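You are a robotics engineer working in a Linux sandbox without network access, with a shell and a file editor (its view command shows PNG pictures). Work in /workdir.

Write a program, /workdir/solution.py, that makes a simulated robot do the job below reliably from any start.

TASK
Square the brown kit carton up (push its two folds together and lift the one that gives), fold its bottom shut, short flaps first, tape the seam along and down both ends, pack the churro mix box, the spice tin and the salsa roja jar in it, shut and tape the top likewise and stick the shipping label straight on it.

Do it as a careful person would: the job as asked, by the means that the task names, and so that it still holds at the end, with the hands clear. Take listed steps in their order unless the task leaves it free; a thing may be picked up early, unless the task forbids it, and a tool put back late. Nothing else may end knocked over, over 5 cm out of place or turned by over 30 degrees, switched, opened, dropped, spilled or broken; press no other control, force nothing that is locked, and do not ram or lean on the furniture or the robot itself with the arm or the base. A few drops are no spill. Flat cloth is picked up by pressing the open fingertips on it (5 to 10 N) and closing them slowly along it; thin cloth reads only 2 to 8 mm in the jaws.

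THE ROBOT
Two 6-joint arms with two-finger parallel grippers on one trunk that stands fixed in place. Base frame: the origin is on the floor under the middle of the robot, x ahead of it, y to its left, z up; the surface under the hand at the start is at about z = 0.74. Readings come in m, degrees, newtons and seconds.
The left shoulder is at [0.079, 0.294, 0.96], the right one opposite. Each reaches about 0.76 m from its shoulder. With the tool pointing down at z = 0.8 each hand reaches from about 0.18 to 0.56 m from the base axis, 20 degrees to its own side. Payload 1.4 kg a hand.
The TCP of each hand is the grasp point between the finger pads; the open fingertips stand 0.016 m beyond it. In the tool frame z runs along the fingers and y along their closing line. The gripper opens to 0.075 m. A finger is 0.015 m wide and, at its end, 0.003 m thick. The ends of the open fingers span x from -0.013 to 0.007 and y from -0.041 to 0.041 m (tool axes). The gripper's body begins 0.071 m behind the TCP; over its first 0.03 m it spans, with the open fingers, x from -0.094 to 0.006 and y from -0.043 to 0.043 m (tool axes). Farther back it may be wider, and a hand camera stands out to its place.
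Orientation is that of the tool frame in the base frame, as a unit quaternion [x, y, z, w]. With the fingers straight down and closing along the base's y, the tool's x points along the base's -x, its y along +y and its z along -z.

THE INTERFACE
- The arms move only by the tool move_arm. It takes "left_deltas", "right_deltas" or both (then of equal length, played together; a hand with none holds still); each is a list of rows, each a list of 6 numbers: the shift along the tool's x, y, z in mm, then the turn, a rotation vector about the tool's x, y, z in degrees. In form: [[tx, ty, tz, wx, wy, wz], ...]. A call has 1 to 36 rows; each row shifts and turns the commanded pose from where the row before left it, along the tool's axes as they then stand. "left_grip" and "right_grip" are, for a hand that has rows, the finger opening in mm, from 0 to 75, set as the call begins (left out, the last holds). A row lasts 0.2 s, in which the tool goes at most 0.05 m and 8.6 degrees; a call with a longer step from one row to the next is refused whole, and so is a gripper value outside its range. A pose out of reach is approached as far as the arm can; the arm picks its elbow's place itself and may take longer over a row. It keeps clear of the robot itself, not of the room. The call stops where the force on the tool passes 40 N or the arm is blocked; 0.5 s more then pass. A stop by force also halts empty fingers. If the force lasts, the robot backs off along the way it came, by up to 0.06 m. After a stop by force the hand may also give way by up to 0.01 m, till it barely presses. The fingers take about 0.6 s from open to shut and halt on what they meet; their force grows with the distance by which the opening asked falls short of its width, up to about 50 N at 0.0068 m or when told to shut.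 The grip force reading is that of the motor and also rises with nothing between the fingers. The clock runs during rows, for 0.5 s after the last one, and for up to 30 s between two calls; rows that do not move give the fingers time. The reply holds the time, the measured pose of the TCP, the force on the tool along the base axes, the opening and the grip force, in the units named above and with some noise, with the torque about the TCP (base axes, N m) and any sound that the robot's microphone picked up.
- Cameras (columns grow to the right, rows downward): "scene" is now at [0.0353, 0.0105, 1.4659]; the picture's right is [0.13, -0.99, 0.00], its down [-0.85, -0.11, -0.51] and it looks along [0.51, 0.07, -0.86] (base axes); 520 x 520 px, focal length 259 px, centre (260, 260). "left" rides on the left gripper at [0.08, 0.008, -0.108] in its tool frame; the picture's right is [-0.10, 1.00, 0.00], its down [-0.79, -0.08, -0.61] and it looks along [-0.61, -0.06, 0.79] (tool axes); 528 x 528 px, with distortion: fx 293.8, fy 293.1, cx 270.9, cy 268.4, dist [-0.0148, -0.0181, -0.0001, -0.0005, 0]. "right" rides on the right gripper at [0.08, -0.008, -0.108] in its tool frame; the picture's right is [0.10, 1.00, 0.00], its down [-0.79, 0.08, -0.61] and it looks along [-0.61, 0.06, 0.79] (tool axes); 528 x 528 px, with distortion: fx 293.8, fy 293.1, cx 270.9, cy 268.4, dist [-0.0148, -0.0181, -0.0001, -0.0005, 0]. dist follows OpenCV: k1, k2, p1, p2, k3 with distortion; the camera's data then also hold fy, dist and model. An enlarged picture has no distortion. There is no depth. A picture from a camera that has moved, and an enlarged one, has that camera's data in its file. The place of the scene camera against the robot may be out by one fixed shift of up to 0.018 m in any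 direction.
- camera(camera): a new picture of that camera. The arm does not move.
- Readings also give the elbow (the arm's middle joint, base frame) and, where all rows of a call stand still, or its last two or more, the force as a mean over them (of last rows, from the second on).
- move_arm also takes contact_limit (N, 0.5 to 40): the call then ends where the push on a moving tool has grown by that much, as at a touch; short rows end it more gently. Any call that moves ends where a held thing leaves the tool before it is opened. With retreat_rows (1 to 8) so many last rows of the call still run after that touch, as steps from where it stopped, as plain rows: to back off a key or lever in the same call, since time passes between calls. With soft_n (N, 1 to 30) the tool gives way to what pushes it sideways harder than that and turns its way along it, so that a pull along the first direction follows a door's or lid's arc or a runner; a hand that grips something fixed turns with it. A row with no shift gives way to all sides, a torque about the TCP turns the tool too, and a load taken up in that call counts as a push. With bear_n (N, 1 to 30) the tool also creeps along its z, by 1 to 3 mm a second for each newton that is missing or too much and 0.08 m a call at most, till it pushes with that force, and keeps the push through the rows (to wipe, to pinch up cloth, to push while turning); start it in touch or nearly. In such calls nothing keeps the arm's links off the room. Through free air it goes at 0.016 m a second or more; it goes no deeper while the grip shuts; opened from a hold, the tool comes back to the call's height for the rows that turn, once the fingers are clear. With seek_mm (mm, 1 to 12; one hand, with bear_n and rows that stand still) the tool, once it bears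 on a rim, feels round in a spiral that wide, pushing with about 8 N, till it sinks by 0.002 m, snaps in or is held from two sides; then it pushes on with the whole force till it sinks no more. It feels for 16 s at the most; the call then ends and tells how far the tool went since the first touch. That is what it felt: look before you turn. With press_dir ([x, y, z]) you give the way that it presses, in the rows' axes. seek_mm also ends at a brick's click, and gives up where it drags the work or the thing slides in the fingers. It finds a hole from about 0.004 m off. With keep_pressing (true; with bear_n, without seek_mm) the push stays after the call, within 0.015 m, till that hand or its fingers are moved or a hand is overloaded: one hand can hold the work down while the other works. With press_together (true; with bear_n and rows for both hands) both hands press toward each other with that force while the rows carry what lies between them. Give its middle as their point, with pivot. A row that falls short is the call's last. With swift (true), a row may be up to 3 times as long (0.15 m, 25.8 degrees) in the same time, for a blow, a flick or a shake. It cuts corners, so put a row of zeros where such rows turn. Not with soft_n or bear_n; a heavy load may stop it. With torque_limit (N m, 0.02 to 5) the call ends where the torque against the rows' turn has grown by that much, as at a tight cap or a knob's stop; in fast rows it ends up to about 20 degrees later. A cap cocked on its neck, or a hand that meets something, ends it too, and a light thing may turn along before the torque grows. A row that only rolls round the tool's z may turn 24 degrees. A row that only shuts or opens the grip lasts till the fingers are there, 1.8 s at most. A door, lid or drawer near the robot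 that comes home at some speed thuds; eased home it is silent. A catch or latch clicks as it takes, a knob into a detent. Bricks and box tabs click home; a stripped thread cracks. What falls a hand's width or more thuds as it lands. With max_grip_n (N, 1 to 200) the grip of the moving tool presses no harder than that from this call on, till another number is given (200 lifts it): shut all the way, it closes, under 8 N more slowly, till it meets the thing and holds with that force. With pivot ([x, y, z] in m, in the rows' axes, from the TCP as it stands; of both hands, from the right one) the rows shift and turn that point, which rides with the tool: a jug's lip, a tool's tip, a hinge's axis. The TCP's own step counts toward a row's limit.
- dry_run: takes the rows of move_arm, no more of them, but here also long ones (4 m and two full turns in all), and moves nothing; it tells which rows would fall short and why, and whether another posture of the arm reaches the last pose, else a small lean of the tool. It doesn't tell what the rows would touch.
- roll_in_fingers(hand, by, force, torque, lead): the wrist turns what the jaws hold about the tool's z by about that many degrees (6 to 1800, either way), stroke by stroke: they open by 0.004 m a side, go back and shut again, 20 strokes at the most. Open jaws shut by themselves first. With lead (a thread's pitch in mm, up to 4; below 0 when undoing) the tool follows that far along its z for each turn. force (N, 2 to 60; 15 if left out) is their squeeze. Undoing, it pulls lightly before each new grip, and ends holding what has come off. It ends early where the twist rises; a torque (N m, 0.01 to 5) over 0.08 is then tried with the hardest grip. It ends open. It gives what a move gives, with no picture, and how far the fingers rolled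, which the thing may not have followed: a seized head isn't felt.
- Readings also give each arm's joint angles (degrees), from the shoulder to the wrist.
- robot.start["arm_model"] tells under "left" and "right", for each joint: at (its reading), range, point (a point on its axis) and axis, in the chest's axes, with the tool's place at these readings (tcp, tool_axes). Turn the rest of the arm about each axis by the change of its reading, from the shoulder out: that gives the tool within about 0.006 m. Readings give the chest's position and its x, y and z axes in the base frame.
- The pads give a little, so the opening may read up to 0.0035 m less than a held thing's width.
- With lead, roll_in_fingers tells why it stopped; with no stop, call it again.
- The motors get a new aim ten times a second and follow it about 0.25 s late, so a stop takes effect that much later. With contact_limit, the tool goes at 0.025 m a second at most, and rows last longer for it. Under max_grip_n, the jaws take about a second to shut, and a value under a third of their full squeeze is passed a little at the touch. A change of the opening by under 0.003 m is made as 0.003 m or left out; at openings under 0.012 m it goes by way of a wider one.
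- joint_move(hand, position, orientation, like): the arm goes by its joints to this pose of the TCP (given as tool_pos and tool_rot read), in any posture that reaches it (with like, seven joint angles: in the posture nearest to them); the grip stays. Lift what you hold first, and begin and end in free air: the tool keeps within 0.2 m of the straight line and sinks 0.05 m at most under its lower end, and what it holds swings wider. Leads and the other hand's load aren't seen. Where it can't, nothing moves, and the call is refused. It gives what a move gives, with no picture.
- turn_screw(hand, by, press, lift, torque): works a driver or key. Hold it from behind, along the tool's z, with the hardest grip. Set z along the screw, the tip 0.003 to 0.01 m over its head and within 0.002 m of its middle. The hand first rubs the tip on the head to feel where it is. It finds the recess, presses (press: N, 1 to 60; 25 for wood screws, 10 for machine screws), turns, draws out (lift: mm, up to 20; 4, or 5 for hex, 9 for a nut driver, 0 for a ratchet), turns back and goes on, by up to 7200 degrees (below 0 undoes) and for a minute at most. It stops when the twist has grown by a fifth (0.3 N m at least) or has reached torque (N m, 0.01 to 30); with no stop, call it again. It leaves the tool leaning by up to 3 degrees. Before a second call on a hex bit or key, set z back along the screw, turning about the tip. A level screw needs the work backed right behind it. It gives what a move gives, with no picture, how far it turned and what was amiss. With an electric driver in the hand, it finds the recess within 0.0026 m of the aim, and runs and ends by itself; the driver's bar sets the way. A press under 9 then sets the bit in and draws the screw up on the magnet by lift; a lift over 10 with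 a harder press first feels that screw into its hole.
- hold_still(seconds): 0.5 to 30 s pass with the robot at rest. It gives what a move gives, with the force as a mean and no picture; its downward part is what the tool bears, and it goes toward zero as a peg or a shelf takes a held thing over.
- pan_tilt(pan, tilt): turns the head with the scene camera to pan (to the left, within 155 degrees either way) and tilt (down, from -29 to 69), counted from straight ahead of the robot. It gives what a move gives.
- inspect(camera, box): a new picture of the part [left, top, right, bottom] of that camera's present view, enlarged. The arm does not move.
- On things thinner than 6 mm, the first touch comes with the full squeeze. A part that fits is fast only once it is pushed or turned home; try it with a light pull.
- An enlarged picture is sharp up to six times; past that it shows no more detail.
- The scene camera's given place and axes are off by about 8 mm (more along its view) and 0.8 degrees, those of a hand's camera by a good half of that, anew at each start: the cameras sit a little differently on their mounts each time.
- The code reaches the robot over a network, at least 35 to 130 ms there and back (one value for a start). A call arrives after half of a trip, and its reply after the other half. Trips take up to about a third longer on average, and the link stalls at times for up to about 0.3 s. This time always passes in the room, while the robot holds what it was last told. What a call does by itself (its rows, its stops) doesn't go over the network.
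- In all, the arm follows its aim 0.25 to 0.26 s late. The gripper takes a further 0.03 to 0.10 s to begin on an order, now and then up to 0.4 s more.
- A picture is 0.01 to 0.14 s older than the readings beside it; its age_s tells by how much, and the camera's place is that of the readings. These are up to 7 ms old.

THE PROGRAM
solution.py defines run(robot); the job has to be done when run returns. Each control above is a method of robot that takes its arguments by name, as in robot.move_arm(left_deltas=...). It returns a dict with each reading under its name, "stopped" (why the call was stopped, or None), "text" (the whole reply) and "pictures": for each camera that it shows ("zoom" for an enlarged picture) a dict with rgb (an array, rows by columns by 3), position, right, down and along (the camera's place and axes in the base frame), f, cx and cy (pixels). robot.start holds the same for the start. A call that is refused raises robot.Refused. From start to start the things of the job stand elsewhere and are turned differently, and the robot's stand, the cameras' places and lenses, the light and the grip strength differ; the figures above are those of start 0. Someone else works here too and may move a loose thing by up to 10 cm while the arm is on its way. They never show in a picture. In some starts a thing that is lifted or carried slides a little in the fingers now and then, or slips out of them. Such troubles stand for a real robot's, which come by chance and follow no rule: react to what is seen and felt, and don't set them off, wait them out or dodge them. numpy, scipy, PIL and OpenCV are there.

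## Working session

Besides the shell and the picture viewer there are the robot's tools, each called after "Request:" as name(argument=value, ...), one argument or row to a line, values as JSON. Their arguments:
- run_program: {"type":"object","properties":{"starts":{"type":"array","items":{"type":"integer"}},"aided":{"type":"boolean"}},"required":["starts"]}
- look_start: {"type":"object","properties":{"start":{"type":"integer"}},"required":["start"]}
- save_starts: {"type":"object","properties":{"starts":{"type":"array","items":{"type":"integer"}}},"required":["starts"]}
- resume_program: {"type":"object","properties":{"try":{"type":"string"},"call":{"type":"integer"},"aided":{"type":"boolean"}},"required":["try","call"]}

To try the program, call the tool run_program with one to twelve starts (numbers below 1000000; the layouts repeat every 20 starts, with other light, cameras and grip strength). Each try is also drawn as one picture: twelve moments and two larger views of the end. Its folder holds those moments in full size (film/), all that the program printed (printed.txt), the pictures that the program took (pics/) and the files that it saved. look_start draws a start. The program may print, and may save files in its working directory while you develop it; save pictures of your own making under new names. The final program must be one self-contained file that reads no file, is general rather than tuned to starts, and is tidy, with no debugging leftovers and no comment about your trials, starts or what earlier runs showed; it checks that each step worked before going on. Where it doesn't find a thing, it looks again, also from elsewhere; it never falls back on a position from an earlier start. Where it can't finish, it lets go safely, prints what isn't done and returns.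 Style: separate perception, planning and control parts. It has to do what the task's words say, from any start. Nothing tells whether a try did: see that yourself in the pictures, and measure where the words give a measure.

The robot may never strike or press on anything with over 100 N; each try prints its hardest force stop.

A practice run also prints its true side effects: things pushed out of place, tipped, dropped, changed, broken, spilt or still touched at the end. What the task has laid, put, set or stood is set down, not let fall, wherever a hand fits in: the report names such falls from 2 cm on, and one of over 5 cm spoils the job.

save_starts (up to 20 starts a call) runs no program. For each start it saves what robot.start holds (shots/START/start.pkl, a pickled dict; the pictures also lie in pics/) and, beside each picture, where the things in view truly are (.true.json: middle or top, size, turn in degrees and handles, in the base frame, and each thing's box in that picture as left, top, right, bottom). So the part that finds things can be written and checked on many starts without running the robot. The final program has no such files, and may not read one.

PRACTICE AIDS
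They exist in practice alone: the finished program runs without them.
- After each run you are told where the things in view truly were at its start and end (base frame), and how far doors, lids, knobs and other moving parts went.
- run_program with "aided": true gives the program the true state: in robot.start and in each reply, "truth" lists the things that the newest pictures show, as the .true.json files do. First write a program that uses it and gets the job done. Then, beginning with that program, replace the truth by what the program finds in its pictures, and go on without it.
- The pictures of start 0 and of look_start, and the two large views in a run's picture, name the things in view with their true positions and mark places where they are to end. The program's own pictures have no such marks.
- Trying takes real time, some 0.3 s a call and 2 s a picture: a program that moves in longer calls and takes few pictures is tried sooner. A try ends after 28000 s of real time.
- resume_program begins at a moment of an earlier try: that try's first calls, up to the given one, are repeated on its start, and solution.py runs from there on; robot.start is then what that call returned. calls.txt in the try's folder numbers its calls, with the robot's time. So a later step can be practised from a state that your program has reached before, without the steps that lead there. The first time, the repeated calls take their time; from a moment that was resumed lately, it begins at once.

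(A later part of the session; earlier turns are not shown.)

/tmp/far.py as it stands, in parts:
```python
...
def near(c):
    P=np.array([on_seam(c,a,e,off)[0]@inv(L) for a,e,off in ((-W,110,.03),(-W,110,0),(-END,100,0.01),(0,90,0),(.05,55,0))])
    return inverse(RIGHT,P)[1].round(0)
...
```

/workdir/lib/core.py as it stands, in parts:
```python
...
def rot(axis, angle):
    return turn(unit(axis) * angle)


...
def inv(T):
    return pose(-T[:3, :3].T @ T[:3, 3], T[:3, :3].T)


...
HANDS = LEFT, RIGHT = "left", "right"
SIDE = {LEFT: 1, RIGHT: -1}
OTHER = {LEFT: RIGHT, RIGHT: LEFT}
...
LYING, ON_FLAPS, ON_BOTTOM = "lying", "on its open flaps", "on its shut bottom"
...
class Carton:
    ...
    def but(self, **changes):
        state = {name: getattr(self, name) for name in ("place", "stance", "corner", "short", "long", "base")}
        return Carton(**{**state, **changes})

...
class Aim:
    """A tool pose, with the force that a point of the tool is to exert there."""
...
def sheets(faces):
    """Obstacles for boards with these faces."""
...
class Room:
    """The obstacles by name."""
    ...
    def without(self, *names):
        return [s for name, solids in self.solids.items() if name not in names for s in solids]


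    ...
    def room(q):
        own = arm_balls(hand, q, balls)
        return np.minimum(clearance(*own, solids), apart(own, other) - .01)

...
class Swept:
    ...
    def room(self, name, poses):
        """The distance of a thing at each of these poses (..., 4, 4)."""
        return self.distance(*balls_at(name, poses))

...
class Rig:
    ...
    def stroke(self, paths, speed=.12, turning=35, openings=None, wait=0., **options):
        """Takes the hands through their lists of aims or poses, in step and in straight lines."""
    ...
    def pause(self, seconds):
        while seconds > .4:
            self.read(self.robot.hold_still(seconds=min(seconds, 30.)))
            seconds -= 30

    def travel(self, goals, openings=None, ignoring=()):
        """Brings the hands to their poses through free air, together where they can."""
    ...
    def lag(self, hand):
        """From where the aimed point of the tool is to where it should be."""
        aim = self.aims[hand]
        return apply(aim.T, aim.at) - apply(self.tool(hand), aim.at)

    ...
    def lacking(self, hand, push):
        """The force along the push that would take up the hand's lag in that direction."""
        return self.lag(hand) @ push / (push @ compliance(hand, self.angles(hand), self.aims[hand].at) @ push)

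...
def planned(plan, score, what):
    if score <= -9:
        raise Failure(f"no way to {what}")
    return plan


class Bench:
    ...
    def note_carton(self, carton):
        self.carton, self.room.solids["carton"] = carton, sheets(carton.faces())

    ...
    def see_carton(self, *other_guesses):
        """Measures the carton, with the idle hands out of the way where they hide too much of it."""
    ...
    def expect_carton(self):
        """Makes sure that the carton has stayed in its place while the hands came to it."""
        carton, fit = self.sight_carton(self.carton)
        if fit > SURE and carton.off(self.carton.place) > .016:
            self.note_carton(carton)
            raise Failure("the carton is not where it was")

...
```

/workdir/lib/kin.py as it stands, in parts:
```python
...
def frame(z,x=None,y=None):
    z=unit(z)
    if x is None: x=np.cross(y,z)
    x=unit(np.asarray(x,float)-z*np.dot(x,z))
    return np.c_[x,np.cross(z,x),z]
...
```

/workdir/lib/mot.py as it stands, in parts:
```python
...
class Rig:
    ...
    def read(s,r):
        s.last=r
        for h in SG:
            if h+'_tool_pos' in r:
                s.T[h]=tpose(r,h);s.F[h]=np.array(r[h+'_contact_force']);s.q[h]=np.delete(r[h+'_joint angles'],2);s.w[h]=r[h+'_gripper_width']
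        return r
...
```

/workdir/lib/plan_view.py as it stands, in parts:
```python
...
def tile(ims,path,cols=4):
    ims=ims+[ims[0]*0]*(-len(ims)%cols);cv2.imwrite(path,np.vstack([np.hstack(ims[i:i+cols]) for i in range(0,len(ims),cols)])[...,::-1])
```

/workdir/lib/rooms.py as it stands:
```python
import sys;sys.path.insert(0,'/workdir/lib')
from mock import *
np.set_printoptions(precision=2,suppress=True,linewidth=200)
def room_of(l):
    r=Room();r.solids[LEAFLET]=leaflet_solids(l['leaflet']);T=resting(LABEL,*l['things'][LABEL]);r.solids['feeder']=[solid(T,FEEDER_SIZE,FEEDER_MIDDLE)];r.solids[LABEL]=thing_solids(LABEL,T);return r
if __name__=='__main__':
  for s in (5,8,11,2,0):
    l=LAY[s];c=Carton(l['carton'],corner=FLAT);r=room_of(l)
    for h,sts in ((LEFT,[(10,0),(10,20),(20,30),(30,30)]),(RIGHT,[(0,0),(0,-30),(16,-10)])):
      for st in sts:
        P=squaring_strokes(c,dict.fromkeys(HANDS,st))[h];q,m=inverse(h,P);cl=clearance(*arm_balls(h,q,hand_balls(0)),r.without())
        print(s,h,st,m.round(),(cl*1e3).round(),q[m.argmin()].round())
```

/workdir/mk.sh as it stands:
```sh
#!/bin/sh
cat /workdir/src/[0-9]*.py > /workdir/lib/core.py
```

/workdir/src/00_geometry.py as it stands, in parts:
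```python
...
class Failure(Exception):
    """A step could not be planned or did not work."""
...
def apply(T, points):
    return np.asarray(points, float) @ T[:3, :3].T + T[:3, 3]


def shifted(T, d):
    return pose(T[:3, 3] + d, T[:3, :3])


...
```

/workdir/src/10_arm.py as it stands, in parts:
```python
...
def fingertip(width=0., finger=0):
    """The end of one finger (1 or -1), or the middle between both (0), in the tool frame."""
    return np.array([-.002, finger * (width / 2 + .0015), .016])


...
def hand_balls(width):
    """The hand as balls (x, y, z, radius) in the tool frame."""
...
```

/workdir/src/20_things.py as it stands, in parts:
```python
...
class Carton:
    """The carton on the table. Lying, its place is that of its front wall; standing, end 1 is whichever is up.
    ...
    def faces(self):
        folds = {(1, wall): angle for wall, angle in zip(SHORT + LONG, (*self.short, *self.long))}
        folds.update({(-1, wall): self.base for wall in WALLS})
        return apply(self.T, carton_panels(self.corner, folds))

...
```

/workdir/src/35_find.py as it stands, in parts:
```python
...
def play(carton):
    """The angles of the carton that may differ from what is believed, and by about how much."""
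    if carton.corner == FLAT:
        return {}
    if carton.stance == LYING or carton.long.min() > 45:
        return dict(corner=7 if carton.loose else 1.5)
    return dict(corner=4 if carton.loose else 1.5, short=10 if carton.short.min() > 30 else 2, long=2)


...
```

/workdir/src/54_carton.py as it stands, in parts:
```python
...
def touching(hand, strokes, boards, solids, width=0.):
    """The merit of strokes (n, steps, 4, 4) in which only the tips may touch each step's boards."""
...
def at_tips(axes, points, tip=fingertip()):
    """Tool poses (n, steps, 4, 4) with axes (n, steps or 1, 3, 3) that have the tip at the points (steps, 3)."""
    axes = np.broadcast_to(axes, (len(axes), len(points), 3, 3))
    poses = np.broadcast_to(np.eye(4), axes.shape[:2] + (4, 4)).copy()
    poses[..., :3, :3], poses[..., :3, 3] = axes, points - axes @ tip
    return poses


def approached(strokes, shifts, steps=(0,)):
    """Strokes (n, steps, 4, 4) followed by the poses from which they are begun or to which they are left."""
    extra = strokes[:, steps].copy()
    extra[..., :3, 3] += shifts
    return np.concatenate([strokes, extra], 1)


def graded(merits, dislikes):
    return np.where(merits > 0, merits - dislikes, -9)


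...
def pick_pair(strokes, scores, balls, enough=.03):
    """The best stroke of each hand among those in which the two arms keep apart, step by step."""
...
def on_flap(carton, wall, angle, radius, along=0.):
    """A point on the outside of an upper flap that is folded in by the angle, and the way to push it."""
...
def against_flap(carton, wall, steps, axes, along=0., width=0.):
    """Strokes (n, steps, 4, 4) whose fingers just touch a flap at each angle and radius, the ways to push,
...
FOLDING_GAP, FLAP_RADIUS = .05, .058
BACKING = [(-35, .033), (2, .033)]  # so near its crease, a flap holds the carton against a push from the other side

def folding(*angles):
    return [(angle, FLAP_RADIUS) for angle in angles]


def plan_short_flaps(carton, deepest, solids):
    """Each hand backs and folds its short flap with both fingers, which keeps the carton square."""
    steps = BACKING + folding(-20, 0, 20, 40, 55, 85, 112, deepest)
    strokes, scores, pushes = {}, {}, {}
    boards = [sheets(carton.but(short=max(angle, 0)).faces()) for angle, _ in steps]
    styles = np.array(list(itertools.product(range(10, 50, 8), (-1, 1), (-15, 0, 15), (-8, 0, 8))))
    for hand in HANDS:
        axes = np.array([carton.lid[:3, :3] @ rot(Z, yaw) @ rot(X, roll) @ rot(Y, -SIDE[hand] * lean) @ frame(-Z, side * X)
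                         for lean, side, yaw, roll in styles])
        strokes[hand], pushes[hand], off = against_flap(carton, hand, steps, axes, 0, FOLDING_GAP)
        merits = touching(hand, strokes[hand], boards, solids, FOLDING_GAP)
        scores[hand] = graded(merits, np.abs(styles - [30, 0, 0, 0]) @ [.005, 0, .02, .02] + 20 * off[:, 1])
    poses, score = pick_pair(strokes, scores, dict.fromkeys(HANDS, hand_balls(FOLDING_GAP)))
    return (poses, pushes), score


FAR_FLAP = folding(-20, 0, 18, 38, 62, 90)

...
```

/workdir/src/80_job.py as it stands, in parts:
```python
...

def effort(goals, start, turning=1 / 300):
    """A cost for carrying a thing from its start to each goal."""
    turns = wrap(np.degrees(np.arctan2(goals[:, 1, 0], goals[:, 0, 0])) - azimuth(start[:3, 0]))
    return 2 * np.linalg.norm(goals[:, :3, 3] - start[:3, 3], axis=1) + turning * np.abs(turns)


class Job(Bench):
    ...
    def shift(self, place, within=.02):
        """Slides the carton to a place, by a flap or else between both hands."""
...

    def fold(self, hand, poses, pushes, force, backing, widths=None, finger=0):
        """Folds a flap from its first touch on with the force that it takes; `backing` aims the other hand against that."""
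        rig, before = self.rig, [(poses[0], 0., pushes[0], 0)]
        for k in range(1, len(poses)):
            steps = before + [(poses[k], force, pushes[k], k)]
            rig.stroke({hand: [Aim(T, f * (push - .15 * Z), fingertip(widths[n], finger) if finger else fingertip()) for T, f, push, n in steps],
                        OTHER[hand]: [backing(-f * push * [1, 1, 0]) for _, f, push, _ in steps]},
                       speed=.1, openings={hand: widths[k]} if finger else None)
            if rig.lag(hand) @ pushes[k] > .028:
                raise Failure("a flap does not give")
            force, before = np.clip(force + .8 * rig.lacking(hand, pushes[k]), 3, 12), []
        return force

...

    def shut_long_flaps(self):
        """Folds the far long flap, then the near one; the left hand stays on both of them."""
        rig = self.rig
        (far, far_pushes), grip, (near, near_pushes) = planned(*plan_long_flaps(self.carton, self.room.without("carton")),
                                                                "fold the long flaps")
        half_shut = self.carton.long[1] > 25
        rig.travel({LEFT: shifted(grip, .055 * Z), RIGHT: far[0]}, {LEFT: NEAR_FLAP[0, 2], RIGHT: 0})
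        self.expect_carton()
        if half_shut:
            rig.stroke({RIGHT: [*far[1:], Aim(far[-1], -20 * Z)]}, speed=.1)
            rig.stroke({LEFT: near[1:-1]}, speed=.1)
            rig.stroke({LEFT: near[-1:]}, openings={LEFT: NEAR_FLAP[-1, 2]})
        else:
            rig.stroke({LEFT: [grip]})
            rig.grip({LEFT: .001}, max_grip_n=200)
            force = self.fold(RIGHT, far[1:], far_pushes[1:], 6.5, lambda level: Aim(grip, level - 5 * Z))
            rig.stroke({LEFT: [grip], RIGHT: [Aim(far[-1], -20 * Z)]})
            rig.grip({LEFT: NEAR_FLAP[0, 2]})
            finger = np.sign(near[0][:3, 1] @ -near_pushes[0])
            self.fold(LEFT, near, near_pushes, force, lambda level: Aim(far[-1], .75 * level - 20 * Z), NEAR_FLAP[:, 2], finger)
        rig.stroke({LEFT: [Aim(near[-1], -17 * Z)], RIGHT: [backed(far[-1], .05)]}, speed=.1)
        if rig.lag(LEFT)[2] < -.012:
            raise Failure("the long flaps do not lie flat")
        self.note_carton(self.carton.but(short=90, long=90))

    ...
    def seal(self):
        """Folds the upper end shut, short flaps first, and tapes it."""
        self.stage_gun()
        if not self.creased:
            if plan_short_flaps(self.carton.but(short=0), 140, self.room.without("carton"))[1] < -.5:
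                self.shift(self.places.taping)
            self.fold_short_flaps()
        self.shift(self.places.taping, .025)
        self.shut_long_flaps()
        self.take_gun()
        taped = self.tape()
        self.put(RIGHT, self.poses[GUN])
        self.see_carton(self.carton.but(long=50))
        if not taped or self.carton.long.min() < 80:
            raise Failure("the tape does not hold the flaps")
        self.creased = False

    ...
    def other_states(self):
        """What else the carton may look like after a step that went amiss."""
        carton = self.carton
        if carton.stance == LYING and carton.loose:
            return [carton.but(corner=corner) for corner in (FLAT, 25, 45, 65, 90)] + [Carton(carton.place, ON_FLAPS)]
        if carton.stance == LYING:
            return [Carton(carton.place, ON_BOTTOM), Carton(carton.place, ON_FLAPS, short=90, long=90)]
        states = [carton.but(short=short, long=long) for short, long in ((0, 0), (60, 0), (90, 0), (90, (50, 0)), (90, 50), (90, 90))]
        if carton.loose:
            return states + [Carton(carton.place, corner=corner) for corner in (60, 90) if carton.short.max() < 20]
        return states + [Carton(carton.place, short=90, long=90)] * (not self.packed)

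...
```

Request:
resume_program(
  try="035_start16",
  call=53,
  aided=true,
)

```text
start 16: the program ran to its end; ended at 173 s after 55 calls; force stops 0; side effects: none; picture: runs/042_start16/film.png
truly, at the start (base frame, m): brown kit carton middle [0.528, -0.083, 0.742], turned -94.0 degrees; churro mix box middle [0.439, 0.095, 0.759], turned 136.0 degrees; brown kit carton inside top [0.483, -0.08, 0.818], turned -94.0 degrees; spice tin middle [0.568, 0.252, 0.756], turned -12.0 degrees; salsa roja jar middle [0.424, 0.303, 0.76], turned 141.0 degrees; shipping label middle [0.665, 0.175, 0.815], turned -90.0 degrees; brown kit carton front bottom flap middle [0.439, -0.077, 0.742], turned to 0.0 degrees (shut 90.0, open 0.0); brown kit carton left bottom flap middle [0.445, -0.042, 0.748], turned to 0.0 degrees (shut 90.0, open 0.0); brown kit carton back bottom flap middle [0.429, -0.226, 0.751], turned to 0.0 degrees (shut 90.0, open 0.0); brown kit carton left wall middle [0.53, -0.048, 0.748], turned to 2.0 degrees (shut 90.0, open 0.0); brown kit carton back wall middle [0.518, -0.232, 0.751], turned to 178.0 degrees (shut 90.0, open 0.0); brown kit carton left top flap middle [0.615, -0.053, 0.748], turned to 0.0 degrees (shut 90.0, open 0.0); brown kit carton front top flap middle [0.616, -0.089, 0.742], turned to 0.0 degrees (shut 90.0, open 0.0); brown kit carton back top flap middle [0.606, -0.238, 0.751], turned to 0.0 degrees (shut 90.0, open 0.0); folded teal t-shirt middle [0.576, 0.738, 0.791], turned -90.0 degrees
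truly, at the end (base frame, m): brown kit carton middle [0.336, -0.179, 0.866], turned -44.0 degrees; churro mix box middle [0.505, 0.385, 0.759], turned 150.0 degrees; brown kit carton inside top [0.389, -0.125, 0.911], turned -44.0 degrees; spice tin middle [0.568, 0.252, 0.756], turned -12.0 degrees; salsa roja jar middle [0.424, 0.303, 0.76], turned 141.0 degrees; shipping label middle [0.665, 0.175, 0.815], turned -90.0 degrees; brown kit carton front bottom flap middle [0.335, -0.18, 0.955], turned to -1.1 degrees (shut 90.0, open 0.0); brown kit carton right bottom flap middle [0.488, -0.235, 0.951], turned to -0.8 degrees (shut 90.0, open 0.0); brown kit carton right wall middle [0.488, -0.234, 0.866], turned to 61.5 degrees (shut 90.0, open 0.0); brown kit carton front top flap middle [0.336, -0.179, 0.778], turned to 0.0 degrees (shut 90.0, open 0.0)
truly, parts that move: brown kit carton front bottom flap turns from 90 (shut) to 0 (open) degrees: 0 at the start, -4.1 to 0.1 on the way, -1.1 at the end; brown kit carton left bottom flap turns from 90 (shut) to 0 (open) degrees: 0 at the start, -0.1 to 5.5 on the way, 0.5 at the end; brown kit carton back bottom flap turns from 90 (shut) to 0 (open) degrees: 0 at the start, -11.4 to 3.5 on the way, -1.1 at the end; brown kit carton left wall turns from 90 (shut) to 0 (open) degrees: 2 at the start, 2 to 89.2 on the way, 61.5 at the end; brown kit carton back wall turns from 90 (shut) to 0 (open) degrees: 178 at the start, 90.8 to 178 on the way, 118.5 at the end; brown kit carton left top flap turns from 90 (shut) to 0 (open) degrees: 0 at the start, 0 to 1.2 on the way, 1.2 at the end; brown kit carton front top flap turns from 90 (shut) to 0 (open) degrees: 0 at the start, -3.6 to 0.7 on the way, 0 at the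 end; brown kit carton back top flap turns from 90 (shut) to 0 (open) degrees: 0 at the start, -2.3 to 0.4 on the way, 0.4 at the end
```

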